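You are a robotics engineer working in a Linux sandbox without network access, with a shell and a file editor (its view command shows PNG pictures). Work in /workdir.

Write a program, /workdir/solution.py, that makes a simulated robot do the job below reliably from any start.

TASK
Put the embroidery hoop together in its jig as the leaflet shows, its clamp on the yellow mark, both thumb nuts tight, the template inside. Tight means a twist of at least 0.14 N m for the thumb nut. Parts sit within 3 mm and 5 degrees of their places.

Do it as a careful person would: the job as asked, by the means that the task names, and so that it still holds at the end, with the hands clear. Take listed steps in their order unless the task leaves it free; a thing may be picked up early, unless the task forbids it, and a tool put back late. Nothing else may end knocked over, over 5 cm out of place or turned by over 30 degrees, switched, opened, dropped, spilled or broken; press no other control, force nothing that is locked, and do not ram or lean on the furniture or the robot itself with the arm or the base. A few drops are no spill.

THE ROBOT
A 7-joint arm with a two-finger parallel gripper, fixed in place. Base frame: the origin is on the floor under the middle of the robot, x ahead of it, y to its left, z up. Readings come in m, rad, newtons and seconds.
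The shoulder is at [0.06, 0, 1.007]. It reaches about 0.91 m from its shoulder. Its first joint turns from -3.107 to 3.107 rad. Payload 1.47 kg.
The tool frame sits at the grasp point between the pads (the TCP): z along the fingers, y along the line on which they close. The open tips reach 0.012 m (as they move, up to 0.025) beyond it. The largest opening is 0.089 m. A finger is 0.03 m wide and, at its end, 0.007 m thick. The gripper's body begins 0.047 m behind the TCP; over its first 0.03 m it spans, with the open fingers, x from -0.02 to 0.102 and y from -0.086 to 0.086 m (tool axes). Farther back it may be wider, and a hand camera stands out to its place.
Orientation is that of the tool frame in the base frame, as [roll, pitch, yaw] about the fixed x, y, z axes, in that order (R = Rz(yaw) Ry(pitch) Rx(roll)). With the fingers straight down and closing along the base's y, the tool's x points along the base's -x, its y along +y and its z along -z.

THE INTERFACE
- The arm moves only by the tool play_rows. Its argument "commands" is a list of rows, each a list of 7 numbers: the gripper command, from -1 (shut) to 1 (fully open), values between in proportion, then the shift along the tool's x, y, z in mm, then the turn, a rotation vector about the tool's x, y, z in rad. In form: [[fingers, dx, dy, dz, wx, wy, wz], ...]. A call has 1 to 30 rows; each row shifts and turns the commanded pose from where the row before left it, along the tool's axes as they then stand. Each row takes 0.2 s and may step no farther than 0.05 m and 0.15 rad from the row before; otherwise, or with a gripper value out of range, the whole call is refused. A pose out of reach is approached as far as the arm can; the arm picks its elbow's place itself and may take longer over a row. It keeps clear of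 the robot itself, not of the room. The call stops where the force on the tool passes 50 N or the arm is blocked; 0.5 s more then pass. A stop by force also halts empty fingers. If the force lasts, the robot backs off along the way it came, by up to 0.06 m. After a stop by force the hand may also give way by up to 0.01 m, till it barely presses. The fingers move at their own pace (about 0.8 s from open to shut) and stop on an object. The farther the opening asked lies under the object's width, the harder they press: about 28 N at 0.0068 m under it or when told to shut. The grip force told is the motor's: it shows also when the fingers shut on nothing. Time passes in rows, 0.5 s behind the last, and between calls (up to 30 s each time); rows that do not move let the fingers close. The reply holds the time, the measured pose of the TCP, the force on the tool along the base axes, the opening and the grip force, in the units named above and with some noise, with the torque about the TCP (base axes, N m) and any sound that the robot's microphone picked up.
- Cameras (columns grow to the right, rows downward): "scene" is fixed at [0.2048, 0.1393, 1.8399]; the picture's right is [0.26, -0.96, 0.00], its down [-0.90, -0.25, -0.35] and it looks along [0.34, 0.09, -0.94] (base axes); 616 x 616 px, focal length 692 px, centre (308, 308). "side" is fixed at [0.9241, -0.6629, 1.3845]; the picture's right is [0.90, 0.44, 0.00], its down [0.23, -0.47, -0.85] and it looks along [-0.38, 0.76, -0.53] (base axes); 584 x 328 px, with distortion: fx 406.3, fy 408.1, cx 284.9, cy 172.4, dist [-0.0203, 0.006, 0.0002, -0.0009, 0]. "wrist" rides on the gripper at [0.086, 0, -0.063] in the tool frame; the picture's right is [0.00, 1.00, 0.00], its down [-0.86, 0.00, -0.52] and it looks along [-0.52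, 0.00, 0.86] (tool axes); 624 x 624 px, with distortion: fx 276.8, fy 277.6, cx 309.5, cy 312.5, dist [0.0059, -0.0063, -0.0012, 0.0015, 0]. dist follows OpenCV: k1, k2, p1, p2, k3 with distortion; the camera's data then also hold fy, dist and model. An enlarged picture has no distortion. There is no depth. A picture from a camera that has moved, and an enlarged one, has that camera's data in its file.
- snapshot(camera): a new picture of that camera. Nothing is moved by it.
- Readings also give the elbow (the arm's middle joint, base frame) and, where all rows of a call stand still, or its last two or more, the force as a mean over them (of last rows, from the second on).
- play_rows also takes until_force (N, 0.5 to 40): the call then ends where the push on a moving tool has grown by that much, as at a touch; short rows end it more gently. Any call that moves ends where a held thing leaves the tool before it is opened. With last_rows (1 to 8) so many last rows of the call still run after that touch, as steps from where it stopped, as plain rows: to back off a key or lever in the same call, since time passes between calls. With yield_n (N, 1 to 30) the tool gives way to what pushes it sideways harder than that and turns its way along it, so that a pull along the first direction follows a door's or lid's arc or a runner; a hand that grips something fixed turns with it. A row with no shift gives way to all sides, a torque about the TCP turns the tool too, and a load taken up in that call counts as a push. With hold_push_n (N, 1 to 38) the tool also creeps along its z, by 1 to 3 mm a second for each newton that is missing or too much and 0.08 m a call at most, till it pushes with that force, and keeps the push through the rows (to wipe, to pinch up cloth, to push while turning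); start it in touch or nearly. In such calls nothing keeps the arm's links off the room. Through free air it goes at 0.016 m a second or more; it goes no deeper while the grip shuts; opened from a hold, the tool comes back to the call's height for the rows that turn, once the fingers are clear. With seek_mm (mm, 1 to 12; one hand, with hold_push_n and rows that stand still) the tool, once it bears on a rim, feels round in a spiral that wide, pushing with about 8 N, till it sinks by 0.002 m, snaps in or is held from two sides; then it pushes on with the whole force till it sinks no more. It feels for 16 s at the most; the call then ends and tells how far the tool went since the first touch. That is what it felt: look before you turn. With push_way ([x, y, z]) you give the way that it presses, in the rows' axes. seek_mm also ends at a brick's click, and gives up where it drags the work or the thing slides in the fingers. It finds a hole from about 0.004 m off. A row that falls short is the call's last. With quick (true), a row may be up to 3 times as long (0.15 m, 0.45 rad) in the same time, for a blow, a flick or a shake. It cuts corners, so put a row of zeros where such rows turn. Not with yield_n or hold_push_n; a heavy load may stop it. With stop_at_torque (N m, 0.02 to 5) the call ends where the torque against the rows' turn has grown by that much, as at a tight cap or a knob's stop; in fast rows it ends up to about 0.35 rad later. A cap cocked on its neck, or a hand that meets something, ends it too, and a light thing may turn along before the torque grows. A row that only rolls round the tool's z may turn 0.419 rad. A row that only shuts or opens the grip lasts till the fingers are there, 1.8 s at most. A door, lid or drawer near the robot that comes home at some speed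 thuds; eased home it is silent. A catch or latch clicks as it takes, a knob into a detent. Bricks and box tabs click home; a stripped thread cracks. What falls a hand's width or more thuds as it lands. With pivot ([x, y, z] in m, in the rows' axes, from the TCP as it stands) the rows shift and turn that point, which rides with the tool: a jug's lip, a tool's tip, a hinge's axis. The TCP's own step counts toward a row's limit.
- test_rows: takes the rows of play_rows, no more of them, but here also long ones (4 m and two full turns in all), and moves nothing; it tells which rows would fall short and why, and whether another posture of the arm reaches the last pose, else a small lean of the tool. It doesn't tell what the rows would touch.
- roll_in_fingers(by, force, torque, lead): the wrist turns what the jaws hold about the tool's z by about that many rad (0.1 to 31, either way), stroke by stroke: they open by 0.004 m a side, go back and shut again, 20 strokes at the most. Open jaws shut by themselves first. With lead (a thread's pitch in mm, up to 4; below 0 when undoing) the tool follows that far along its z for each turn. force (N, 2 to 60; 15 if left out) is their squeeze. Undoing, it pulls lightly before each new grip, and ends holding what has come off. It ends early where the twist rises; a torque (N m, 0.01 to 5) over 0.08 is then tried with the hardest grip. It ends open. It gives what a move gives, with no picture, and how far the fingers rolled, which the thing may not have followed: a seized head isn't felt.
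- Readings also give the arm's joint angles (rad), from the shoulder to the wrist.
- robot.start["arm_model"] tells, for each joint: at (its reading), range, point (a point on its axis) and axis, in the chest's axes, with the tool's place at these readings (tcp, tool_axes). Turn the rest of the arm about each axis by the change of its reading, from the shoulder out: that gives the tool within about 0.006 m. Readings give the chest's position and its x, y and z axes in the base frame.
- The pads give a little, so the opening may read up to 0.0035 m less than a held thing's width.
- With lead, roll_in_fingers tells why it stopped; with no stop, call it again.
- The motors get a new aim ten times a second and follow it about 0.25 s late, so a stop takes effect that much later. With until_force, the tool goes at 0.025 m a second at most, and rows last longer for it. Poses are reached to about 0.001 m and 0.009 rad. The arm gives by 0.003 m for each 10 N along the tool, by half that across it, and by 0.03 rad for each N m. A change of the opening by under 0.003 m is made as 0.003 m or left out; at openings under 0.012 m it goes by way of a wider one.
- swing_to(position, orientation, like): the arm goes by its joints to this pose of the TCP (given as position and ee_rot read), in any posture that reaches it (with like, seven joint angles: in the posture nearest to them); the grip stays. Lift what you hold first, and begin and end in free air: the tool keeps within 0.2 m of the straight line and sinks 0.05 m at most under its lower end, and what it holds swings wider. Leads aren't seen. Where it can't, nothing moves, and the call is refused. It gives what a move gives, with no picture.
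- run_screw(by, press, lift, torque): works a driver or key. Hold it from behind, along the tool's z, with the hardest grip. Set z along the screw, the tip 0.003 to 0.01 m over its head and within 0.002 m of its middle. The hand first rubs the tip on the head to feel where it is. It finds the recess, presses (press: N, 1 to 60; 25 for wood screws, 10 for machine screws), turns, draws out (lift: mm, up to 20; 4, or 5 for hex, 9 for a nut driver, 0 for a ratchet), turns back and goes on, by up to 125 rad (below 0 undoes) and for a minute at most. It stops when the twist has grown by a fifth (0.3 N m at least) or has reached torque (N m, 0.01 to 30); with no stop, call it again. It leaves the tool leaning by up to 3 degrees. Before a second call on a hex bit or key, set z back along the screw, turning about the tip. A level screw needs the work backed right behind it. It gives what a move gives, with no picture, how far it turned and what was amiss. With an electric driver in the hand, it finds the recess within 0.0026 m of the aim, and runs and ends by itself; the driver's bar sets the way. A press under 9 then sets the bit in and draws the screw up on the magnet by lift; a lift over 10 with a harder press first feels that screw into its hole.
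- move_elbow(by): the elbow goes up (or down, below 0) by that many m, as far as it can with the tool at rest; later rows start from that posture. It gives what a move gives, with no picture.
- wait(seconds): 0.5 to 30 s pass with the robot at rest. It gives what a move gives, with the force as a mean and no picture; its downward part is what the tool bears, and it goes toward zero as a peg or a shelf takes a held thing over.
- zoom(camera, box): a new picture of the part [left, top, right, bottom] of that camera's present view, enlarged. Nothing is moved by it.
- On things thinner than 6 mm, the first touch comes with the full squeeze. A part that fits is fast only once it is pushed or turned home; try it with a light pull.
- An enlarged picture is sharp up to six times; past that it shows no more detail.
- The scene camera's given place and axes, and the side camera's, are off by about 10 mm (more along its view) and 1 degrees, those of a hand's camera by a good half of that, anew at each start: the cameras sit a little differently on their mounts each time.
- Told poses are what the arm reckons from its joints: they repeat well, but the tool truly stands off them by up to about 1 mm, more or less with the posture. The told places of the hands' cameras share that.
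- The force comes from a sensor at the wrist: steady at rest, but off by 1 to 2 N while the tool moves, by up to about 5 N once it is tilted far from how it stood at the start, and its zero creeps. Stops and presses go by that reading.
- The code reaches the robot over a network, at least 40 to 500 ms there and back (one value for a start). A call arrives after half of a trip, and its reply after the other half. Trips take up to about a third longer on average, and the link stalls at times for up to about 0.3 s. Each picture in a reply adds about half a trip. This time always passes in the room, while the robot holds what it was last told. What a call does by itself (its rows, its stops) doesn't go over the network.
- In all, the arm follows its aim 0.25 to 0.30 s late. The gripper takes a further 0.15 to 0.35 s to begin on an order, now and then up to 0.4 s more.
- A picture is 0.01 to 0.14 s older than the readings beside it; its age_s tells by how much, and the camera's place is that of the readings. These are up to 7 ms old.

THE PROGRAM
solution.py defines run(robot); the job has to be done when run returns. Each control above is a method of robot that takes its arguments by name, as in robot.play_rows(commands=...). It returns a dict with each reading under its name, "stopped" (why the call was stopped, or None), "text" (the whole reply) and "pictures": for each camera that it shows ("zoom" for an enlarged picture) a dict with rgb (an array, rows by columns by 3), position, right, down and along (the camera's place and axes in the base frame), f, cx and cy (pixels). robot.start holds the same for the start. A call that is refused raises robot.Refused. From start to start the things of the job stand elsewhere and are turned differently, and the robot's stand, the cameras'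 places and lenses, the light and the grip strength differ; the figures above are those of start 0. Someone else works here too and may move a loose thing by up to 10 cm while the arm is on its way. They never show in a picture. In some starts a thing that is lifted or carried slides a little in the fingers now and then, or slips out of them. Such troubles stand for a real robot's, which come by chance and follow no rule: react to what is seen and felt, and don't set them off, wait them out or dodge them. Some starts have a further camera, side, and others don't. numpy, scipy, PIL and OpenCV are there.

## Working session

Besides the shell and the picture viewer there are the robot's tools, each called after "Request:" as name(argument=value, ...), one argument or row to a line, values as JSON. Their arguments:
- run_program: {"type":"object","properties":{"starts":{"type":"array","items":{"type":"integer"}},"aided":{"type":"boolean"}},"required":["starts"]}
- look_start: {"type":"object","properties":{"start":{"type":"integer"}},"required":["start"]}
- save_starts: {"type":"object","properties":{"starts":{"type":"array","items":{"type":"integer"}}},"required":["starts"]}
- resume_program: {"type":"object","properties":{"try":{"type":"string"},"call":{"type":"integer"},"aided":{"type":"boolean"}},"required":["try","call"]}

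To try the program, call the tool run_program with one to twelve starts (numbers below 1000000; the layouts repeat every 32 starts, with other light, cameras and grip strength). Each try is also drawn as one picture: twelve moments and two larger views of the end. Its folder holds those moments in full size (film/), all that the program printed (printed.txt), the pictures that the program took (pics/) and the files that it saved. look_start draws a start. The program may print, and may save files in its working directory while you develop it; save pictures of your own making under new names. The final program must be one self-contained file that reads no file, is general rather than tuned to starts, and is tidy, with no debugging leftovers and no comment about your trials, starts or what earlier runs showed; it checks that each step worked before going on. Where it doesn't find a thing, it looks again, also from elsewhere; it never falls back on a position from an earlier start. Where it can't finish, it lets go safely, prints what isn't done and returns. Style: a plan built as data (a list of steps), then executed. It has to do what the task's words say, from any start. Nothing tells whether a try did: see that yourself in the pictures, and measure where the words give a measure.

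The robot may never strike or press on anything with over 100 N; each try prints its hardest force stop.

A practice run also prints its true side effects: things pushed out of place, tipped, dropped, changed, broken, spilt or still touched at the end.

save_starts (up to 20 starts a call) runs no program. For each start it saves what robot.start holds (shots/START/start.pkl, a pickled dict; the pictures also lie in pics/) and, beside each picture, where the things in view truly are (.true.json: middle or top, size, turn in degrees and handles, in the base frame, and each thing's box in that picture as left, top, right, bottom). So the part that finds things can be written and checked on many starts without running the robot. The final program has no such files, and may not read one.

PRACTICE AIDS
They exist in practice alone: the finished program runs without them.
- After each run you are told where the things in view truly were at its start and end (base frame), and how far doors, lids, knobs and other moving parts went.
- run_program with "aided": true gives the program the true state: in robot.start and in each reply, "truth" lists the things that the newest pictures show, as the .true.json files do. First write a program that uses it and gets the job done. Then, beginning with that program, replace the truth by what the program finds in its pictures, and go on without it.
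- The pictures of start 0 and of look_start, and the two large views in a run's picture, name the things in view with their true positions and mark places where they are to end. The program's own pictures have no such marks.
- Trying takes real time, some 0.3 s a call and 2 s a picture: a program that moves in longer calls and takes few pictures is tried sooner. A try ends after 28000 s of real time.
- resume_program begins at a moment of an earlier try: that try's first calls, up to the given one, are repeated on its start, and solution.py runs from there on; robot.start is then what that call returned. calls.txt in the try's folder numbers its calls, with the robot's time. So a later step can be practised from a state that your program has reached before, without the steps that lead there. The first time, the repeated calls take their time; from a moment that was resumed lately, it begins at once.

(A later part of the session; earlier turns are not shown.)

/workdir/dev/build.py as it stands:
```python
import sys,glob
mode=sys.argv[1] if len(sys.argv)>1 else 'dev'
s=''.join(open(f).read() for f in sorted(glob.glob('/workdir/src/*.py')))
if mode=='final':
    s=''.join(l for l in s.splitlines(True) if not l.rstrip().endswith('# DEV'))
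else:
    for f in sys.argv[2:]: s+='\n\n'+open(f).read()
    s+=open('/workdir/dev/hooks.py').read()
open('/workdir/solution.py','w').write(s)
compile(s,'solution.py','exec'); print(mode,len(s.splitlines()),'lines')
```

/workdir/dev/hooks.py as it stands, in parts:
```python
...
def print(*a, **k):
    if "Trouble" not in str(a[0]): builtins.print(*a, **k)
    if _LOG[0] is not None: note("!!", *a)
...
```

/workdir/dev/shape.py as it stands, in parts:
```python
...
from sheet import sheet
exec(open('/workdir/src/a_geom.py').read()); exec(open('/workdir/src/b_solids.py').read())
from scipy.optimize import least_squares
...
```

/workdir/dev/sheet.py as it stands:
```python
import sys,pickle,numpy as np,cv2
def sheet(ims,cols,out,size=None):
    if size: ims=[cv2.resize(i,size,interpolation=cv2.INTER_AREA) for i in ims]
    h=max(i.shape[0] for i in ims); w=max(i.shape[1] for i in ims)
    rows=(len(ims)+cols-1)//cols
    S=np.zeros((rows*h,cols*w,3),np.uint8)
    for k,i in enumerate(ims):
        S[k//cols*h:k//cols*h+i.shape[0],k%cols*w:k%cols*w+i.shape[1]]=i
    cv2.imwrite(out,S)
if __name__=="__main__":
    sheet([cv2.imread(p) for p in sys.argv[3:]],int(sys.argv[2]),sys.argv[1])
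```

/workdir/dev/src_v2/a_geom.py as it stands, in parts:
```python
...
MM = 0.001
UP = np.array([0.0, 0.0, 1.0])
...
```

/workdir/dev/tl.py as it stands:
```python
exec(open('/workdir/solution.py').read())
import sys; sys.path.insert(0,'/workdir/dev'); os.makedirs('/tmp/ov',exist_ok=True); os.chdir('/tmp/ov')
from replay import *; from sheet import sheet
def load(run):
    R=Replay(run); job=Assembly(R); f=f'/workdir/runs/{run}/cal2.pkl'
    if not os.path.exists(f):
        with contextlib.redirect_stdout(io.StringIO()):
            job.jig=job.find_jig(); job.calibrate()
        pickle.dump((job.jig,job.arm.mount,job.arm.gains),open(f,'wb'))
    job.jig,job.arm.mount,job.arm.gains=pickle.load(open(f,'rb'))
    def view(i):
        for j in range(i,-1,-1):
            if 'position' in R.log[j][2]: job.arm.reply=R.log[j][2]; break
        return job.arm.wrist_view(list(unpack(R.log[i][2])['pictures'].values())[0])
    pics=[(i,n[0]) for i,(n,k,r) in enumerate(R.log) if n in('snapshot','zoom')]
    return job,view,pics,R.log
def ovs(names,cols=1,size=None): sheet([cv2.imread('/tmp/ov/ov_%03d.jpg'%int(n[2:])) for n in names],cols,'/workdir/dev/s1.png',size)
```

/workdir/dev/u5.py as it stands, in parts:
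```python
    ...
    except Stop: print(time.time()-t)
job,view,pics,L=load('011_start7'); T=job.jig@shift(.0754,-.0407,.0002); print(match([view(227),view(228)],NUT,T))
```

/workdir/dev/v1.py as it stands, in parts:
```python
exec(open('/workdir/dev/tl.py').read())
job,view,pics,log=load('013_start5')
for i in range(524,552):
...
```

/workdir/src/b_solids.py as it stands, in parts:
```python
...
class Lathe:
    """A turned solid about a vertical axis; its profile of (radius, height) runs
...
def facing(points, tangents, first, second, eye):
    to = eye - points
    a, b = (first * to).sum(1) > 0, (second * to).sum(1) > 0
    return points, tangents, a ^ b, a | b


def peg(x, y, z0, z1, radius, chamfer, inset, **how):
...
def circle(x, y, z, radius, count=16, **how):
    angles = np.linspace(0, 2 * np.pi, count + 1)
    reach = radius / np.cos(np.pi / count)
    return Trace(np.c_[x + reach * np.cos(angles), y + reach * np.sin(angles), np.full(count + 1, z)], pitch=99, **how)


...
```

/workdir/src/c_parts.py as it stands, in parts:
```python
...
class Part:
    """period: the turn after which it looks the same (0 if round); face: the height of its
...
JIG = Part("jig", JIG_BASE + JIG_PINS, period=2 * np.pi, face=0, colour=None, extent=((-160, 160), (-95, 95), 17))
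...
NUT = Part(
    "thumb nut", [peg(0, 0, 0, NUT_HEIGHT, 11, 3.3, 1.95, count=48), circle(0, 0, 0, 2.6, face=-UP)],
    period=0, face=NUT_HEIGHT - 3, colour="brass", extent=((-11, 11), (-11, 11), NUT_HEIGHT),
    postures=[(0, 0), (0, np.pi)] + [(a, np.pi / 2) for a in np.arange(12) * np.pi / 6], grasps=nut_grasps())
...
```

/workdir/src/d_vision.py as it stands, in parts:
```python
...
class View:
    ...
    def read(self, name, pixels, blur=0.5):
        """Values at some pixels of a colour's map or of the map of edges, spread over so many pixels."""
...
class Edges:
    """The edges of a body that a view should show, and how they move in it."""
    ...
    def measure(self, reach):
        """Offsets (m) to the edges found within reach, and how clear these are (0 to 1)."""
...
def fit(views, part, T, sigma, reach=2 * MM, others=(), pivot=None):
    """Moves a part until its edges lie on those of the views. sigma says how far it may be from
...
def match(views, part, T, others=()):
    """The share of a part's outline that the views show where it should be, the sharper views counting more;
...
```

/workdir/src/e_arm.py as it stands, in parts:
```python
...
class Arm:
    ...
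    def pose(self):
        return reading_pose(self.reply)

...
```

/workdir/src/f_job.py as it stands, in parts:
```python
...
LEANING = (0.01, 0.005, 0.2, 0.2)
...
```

View /workdir/dev/s1.png

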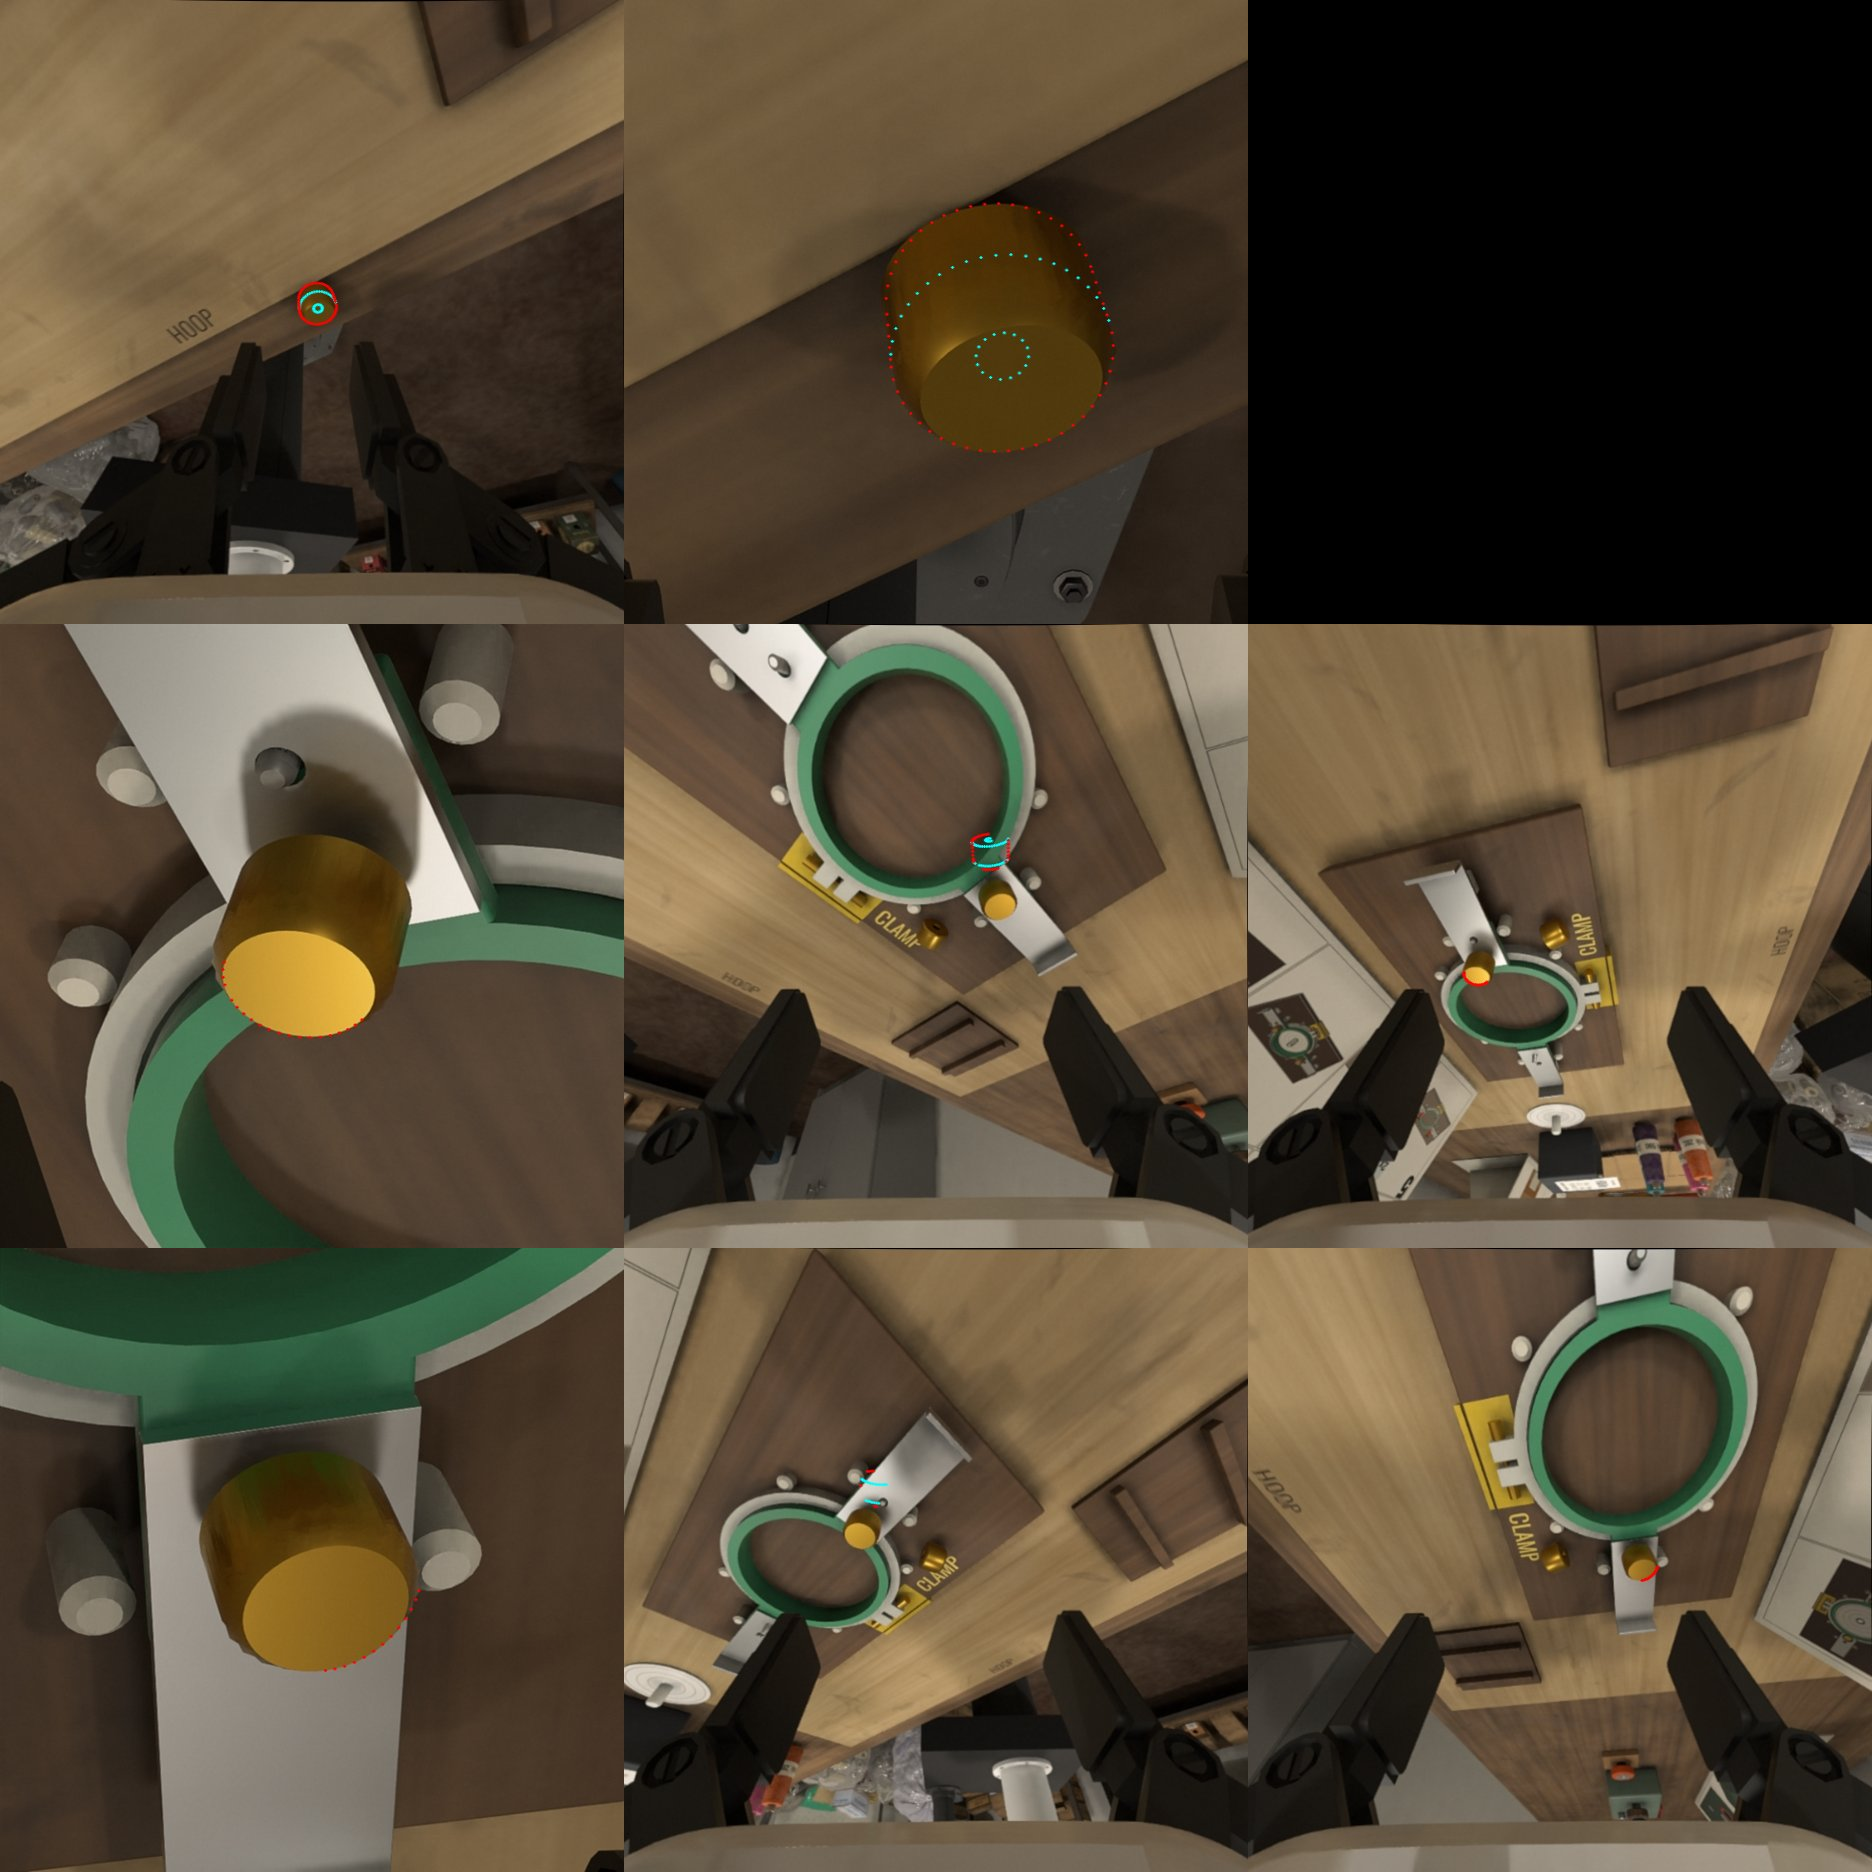

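```bash
cd /workdir && python - <<'E'
import re
p='src/b_solids.py'; s=open(p).read()
s=s.replace('''    a, b = (first * to).sum(1) > 0, (second * to).sum(1) > 0
    return points, tangents, a ^ b, a | b
''','''    a, b = (first * to).sum(1) > 0, (second * to).sum(1) > 0
    sharp = (first * second).sum(1) < 0.8
    return points, tangents, a ^ b, (a ^ b) | (a & sharp)
''')
open(p,'w').write(s)
E
python dev/build.py dev; cat > dev/v2.py <<'E'
exec(open('/workdir/dev/tl.py').read())
import re
DRAW=False
for run in ('011_start0','011_start7','013_start5','013_start9'):
    job,view,pics,log=load(run)
    for l in open(f'/workdir/runs/{run}/log.txt'):
        m=re.match(r'measure thumb nut ([\d.]+) \[(.*?)\] .*#(\d+) err (\d+) tilt (\d+)/(\w+)',l)
        if not m: continue
        v=[float(x) for x in m[2].replace('|','').split()]; i=int(m[3])
        if int(m[4])>5: continue
        T=job.jig@pose(np.array(v[:3])*MM,np.radians(v[3:])); V=view(i)
        e=Edges(V,NUT.solids,T,[(JIG.solids,job.jig)])
        off,clear=e.measure(0.6*MM)
        shown=(np.abs(off)<np.maximum(0.3*MM,0.8*e.pixel_size))*np.minimum(clear*2.5,1)
        print(run,i,m[1],m[5],m[6],'outline %.2f/%d crease %.2f/%d px %.2f'%(shown[e.outline].mean(),e.outline.sum(),shown[~e.outline].mean(),(~e.outline).sum(),np.median(e.pixel_size)/MM))
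E
python dev/v2.py; python dev/sheet.py dev/s1.png 2 runs/013_start5/ov_058.jpg runs/013_start5/ov_073.jpg runs/013_start5/ov_077.jpg runs/013_start5/ov_070.jpg; python -c "import scipy;print(scipy.__version__)"
```

```text
dev 1882 lines
013_start5 285 0.96 0 0 outline 0.98/60 crease 1.00/39 px 0.10
013_start5 290 1.0 0 0 outline 1.00/60 crease 1.00/32 px 0.07
013_start5 312 0.99 1 0 outline 1.00/60 crease 1.00/32 px 0.16
013_start5 317 1.0 1 0 outline 0.98/60 crease 0.97/39 px 0.10
013_start5 322 0.99 1 0 outline 1.00/56 crease 0.94/31 px 0.07
013_start5 345 0.86 180 180 outline 0.75/57 crease 0.77/39 px 0.14
013_start5 367 0.93 180 180 outline 0.85/60 crease 0.82/39 px 0.11
013_start5 372 0.87 180 180 outline 0.88/60 crease 0.50/38 px 0.08
013_start5 394 0.88 180 180 outline 0.87/58 crease 0.77/39 px 0.13
013_start5 416 0.93 180 180 outline 0.89/53 crease 1.00/39 px 0.11
013_start5 421 0.88 180 180 outline 0.87/60 crease 0.46/38 px 0.08
013_start5 445 0.88 180 180 outline 0.93/60 crease 0.78/39 px 0.14
013_start5 451 0.96 180 180 outline 0.95/60 crease 0.53/39 px 0.10
013_start5 456 0.87 180 180 outline 0.90/60 crease 0.53/38 px 0.08
013_start5 481 0.9 90 90 outline 0.93/60 crease 0.54/40 px 0.14
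013_start5 486 0.86 90 90 outline 0.87/60 crease 0.98/24 px 0.10
013_start5 491 0.9 90 90 outline 0.93/60 crease 0.82/26 px 0.07
013_start5 514 0.96 92 90 outline 1.00/60 crease 0.45/28 px 0.14
013_start5 519 0.97 92 90 outline 0.98/60 crease 0.32/24 px 0.10
013_start5 524 0.98 92 90 outline 0.98/60 crease 0.30/26 px 0.07
013_start5 550 0.85 90 90 outline 0.87/60 crease 0.63/25 px 0.14
013_start5 555 0.88 90 90 outline 0.87/60 crease 0.96/24 px 0.10
013_start5 560 0.94 90 90 outline 0.95/60 crease 0.92/26 px 0.08
013_start5 582 0.92 92 90 outline 0.88/60 crease 0.43/39 px 0.14
013_start5 587 0.92 92 90 outline 0.93/60 crease 0.25/24 px 0.10
013_start5 592 0.99 92 90 outline 0.98/60 crease 0.34/26 px 0.07
013_start5 620 0.89 90 90 outline 0.87/60 crease 0.85/29 px 0.14
013_start5 625 0.86 90 90 outline 0.88/60 crease 0.99/24 px 0.10
013_start5 630 0.9 90 90 outline 0.92/60 crease 0.89/26 px 0.08
013_start5 654 0.89 90 90 outline 0.90/60 crease 0.96/25 px 0.14
013_start9 262 0.83 175 17 outline 0.83/58 crease 0.12/38 px 0.10
013_start9 279 0.82 18 16 outline 0.77/60 crease 0.90/31 px 0.14
013_start9 285 0.91 18 16 outline 0.93/60 crease 0.92/40 px 0.10
013_start9 290 0.96 18 16 outline 0.96/60 crease 0.66/30 px 0.07
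013_start9 313 0.89 4 0 outline 0.93/43 crease 0.56/37 px 0.13
013_start9 335 0.92 0 0 outline 0.91/58 crease 1.00/48 px 0.10
013_start9 340 0.97 0 0 outline 0.98/60 crease 1.00/30 px 0.07
013_start9 364 0.96 0 0 outline 0.98/60 crease 1.00/36 px 0.13
013_start9 386 0.95 0 0 outline 0.95/60 crease 1.00/40 px 0.10
013_start9 391 0.97 0 0 outline 1.00/60 crease 0.89/30 px 0.07
013_start9 412 0.89 2 0 outline 0.96/46 crease 1.00/37 px 0.13
013_start9 434 0.92 2 0 outline 0.93/46 crease 1.00/40 px 0.10
013_start9 439 0.98 2 0 outline 1.00/46 crease 0.63/30 px 0.07
013_start9 468 0.99 0 0 outline 0.98/60 crease 0.98/42 px 0.10
013_start9 473 0.97 0 0 outline 0.97/60 crease 0.95/31 px 0.07
013_start9 496 0.74 89 90 outline 0.85/54 crease 0.32/39 px 0.18
013_start9 497 0.77 87 90 outline 0.90/52 crease 0.53/39 px 0.18
013_start9 531 0.96 90 90 outline 1.00/60 crease 0.83/29 px 0.13
013_start9 565 0.94 90 90 outline 0.93/56 crease 0.86/39 px 0.13
013_start9 600 0.8 90 90 outline 0.80/60 crease 0.77/26 px 0.13
013_start9 729 0.87 89 90 outline 0.92/54 crease 0.49/39 px 0.13
1.16.1
```

View /workdir/dev/s1.png

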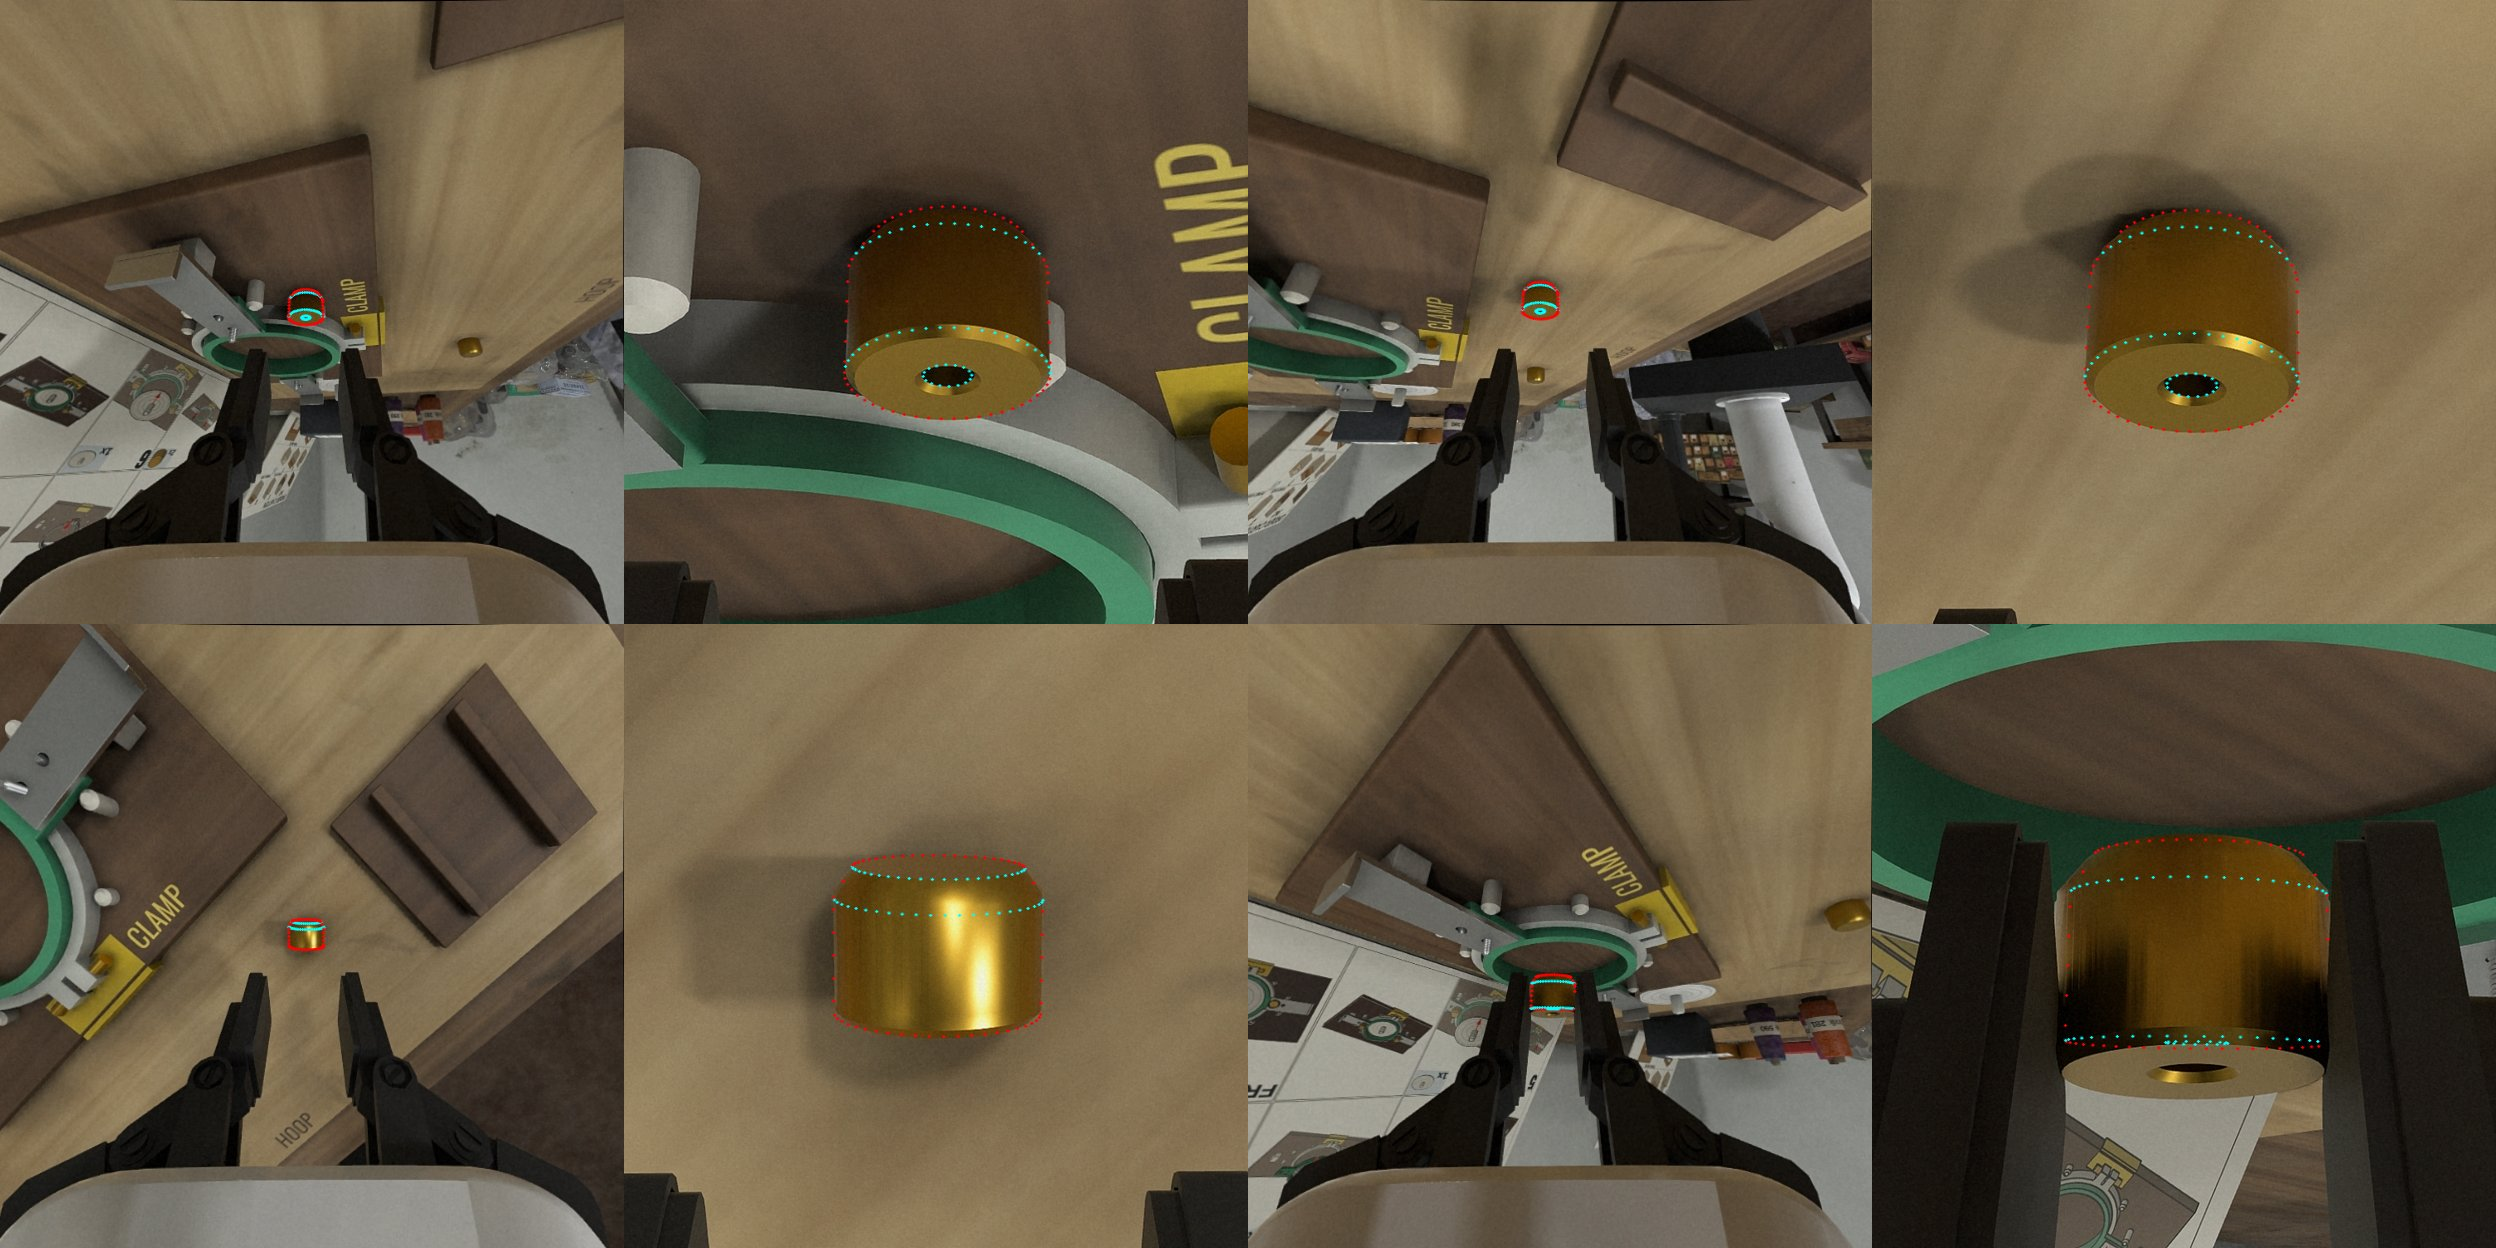

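```bash
cd /workdir && cat > dev/v3.py <<'E'
exec(open('/workdir/dev/tl.py').read())
import re
DRAW=False
cases=[]
for run in ('013_start5','013_start9'):
    job,view,pics,log=load(run)
    for l in open(f'/workdir/runs/{run}/log.txt'):
        m=re.match(r'measure thumb nut ([\d.]+) \[(.*?)\] .*#(\d+) err (\d+) tilt (\d+)/(\w+)',l)
        if not m: continue
        v=[float(x) for x in m[2].replace('|','').split()]; i=int(m[3])
        if int(m[4])>2: continue
        V=view(i)
        if V.f<1200: continue
        cases.append((V,job.jig@pose(np.array(v[:3])*MM,np.radians(v[3:])),job.jig))
cases=cases[::2]; print(len(cases))
def make(p):
    cr,cz,H,tz,tr,hole=p
    return Part("thumb nut",[Lathe(0,0,[(0,0),(11-cr,0),(11,cz),(11,H-tz),(tr,H),(0,H)],count=48),circle(0,0,0,hole,face=-UP)],0,12.6,"brass",((-11,11),(-11,11),H))
def score(p):
    N=make(p); tot=[]
    for V,T,jig in cases:
        T,q=fit([V],N,T,LEANING,0.9*MM,[(JIG.solids,jig)])
        e=Edges(V,N.solids,T,[(JIG.solids,jig)]); off,clear=e.measure(0.5*MM)
        tot.append(np.mean(np.exp(-(off/0.15/MM)**2)*np.minimum(clear*2.5,1)))
    return np.mean(tot)
p=np.array([0.8,0.8,15.8,3.3,9.05,3.3]); best=score(p); print(best,score([0.01,0.01,15.6,3.3,9.05,2.6]))
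for d in (0.2,0.2,0.1):
    for k in range(6):
        for s in (1,-1):
            q=p.copy(); q[k]+=s*d; v=score(q)
            if v>best: p,best=q,v; break
    print(p,best)
E
time python dev/v3.py
```

```text
25
0.7900237527642855 0.7348144569175226
[ 1.    0.6  15.8   3.1   9.05  3.1 ] 0.804347688122152
[ 1.2   0.6  15.6   3.3   9.05  2.9 ] 0.8098148336867914
[ 1.3   0.5  15.6   3.2   9.05  2.8 ] 0.8242123557957405
real	0m16.615s
user	0m16.524s
sys	0m0.264s
```

```bash
cd /workdir && cat > dev/v4.py <<'E'
exec(open('/workdir/dev/v3.py').read().split('p=np.array([0.8')[0])
for p in ([0.8,0.8,15.8,3.3,9.05,3.3],[0.9,0.9,16,3.3,9.05,3.3],[1,1,16,3.2,9.0,3.3],[0.8,0.8,16,3.2,9.0,3.3],[0.7,0.7,15.8,3.2,9.0,3.3],[0.7,0.7,15.6,3.2,9.0,3.3],[0.8,0.8,15.7,3.2,9.05,3.2]): print(p,score(p))
N=make([0.8,0.8,15.8,3.3,9.05,3.3]); ims=[]
for V,T,jig in cases:
    T,q=fit([V],N,T,LEANING,0.9*MM,[(JIG.solids,jig)])
    e=Edges(V,N.solids,T,[(JIG.solids,jig)])
    lo,hi=e.pixels.min(0)-12,e.pixels.max(0)+12; k=480/(hi-lo).max()
    im=cv2.warpAffine(V.rgb[...,::-1].copy(),np.array([[k,0,-k*lo[0]],[0,k,-k*lo[1]]]),(480,480),flags=cv2.INTER_CUBIC)
    im=np.clip(im*1.5,0,255).astype(np.uint8)
    for px,s in zip((e.pixels-lo)*k,e.outline): cv2.circle(im,tuple((px*16).astype(int).tolist()),22,(0,0,255) if s else (255,255,0),-1,cv2.LINE_AA,4)
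    ims.append(im)
sheet([ims[i] for i in (0,3,4,5,6,7,8,10,12,14,16,23)],4,'/workdir/dev/s1.png')
E
python dev/v4.py
```

```text
25
[0.8, 0.8, 15.8, 3.3, 9.05, 3.3] 0.7900237527642855
[0.9, 0.9, 16, 3.3, 9.05, 3.3] 0.8239275457447099
[1, 1, 16, 3.2, 9.0, 3.3] 0.8301127973995941
[0.8, 0.8, 16, 3.2, 9.0, 3.3] 0.7925251981909338
[0.7, 0.7, 15.8, 3.2, 9.0, 3.3] 0.7810876685580095
[0.7, 0.7, 15.6, 3.2, 9.0, 3.3] 0.7535392511891119
[0.8, 0.8, 15.7, 3.2, 9.05, 3.2] 0.7595013270908757
```

View /workdir/dev/s1.png

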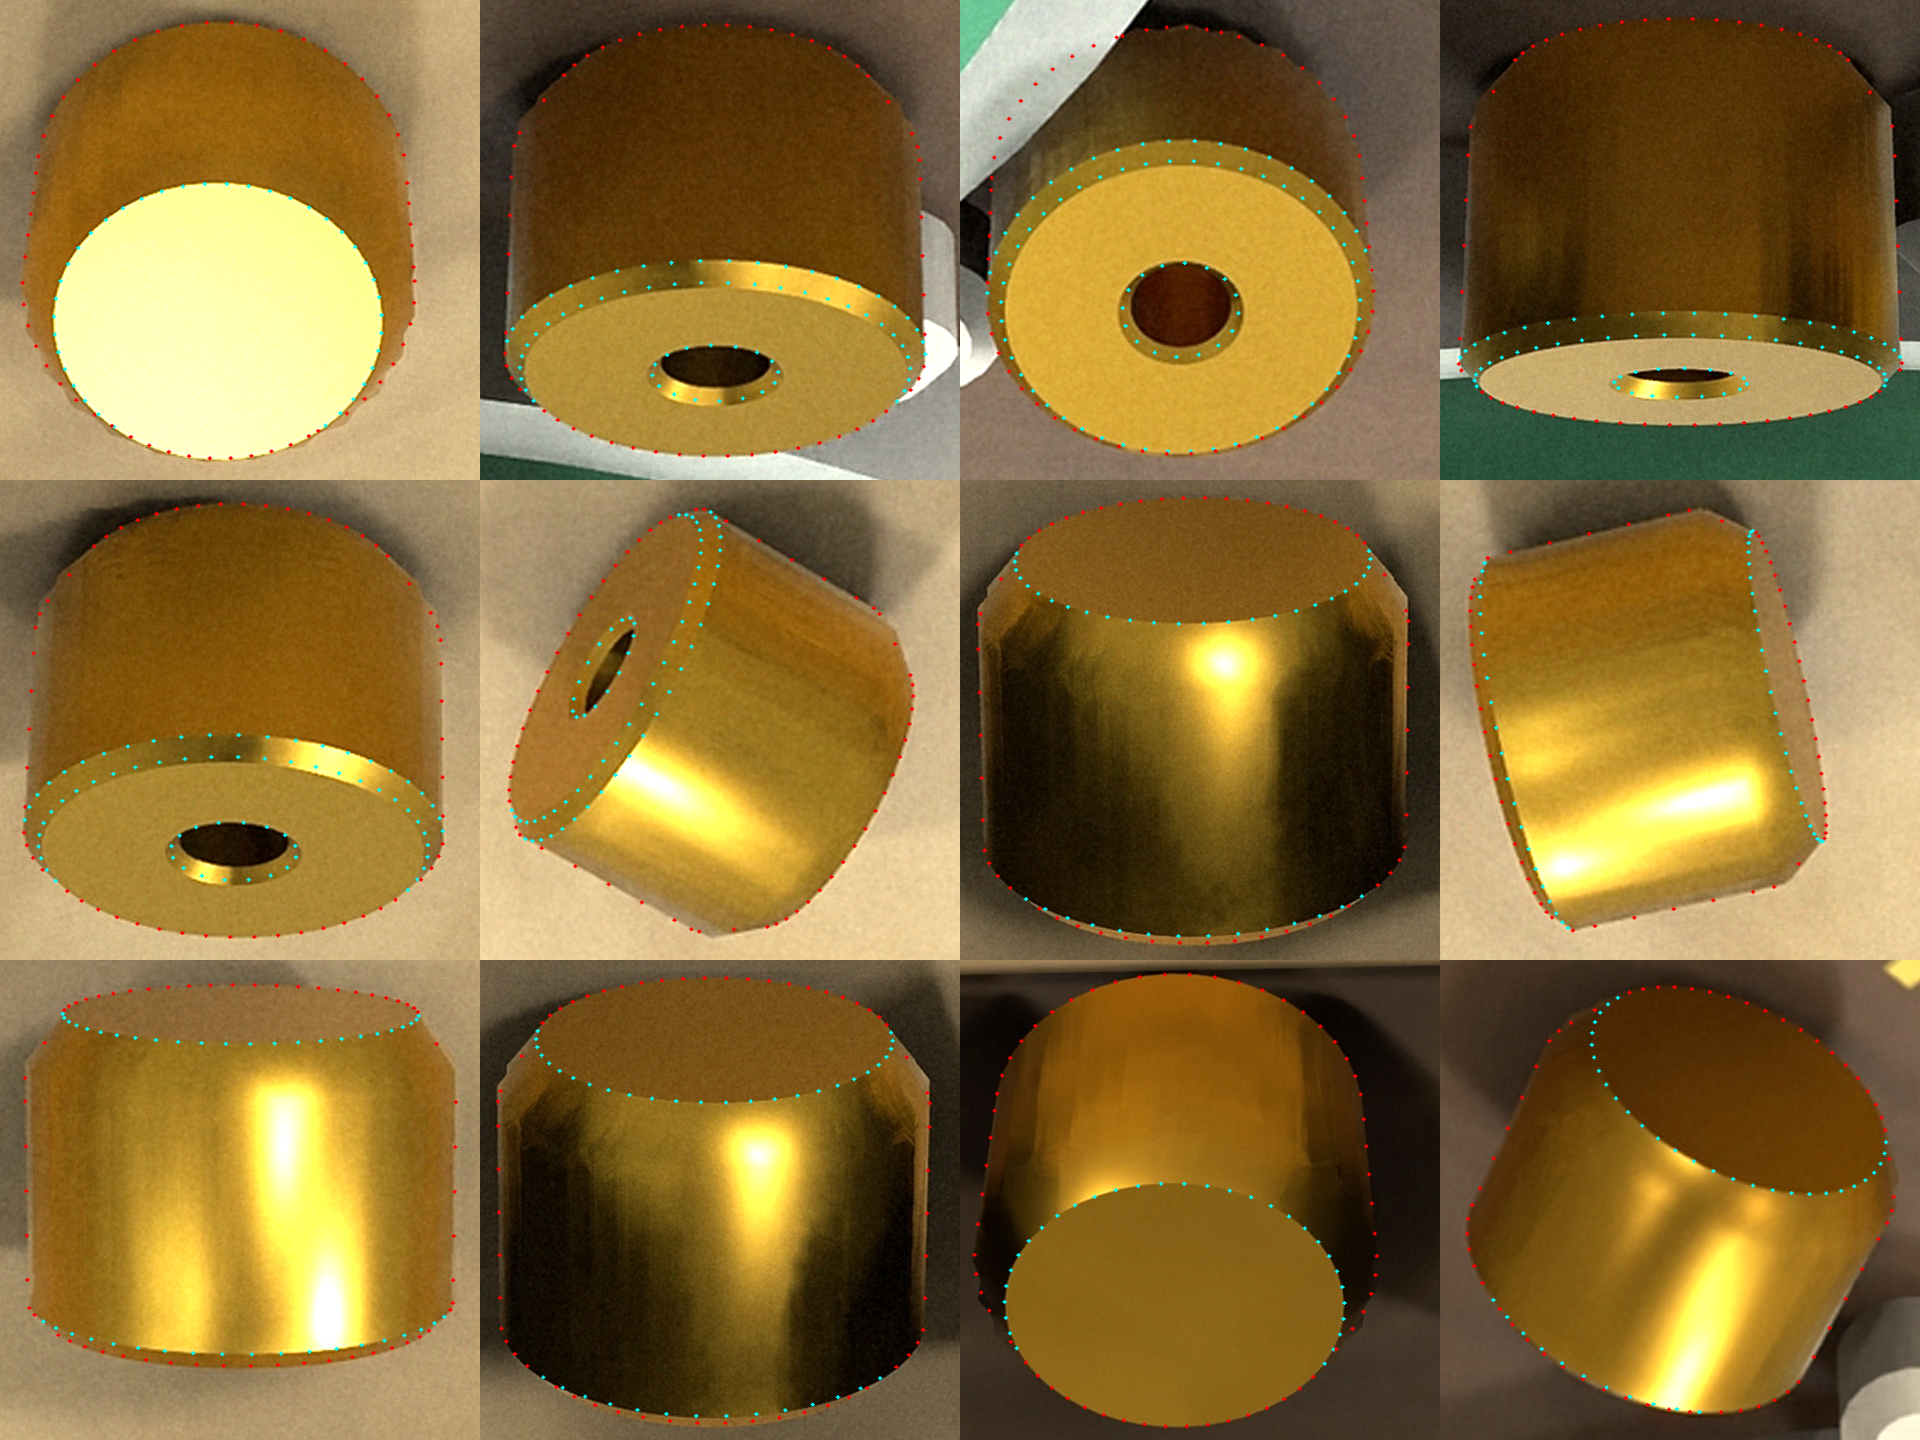

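```bash
cd /workdir && cat > dev/v5.py <<'E'
exec(open('/workdir/dev/v3.py').read().split('p=np.array([0.8')[0])
for p in ([1,1,16,3.2,9.0,3.3],[1,1,16,3.2,9.0,3.5],[1,1,16,3.2,9.0,3.7],[1,1,16,3.0,9.0,3.5],[1,1,16,3.4,9.0,3.5],[1,1,16,3.0,9.1,3.5],[1,1,15.8,3.2,9.05,3.5]): print(p,score(p))
E
python dev/v5.py
```

```text
25
[1, 1, 16, 3.2, 9.0, 3.3] 0.8301127973995941
[1, 1, 16, 3.2, 9.0, 3.5] 0.8444171466050335
[1, 1, 16, 3.2, 9.0, 3.7] 0.8382132681095675
[1, 1, 16, 3.0, 9.0, 3.5] 0.8424872877932365
[1, 1, 16, 3.4, 9.0, 3.5] 0.8443114067940372
[1, 1, 16, 3.0, 9.1, 3.5] 0.8349688732271044
[1, 1, 15.8, 3.2, 9.05, 3.5] 0.7869530917233551
```

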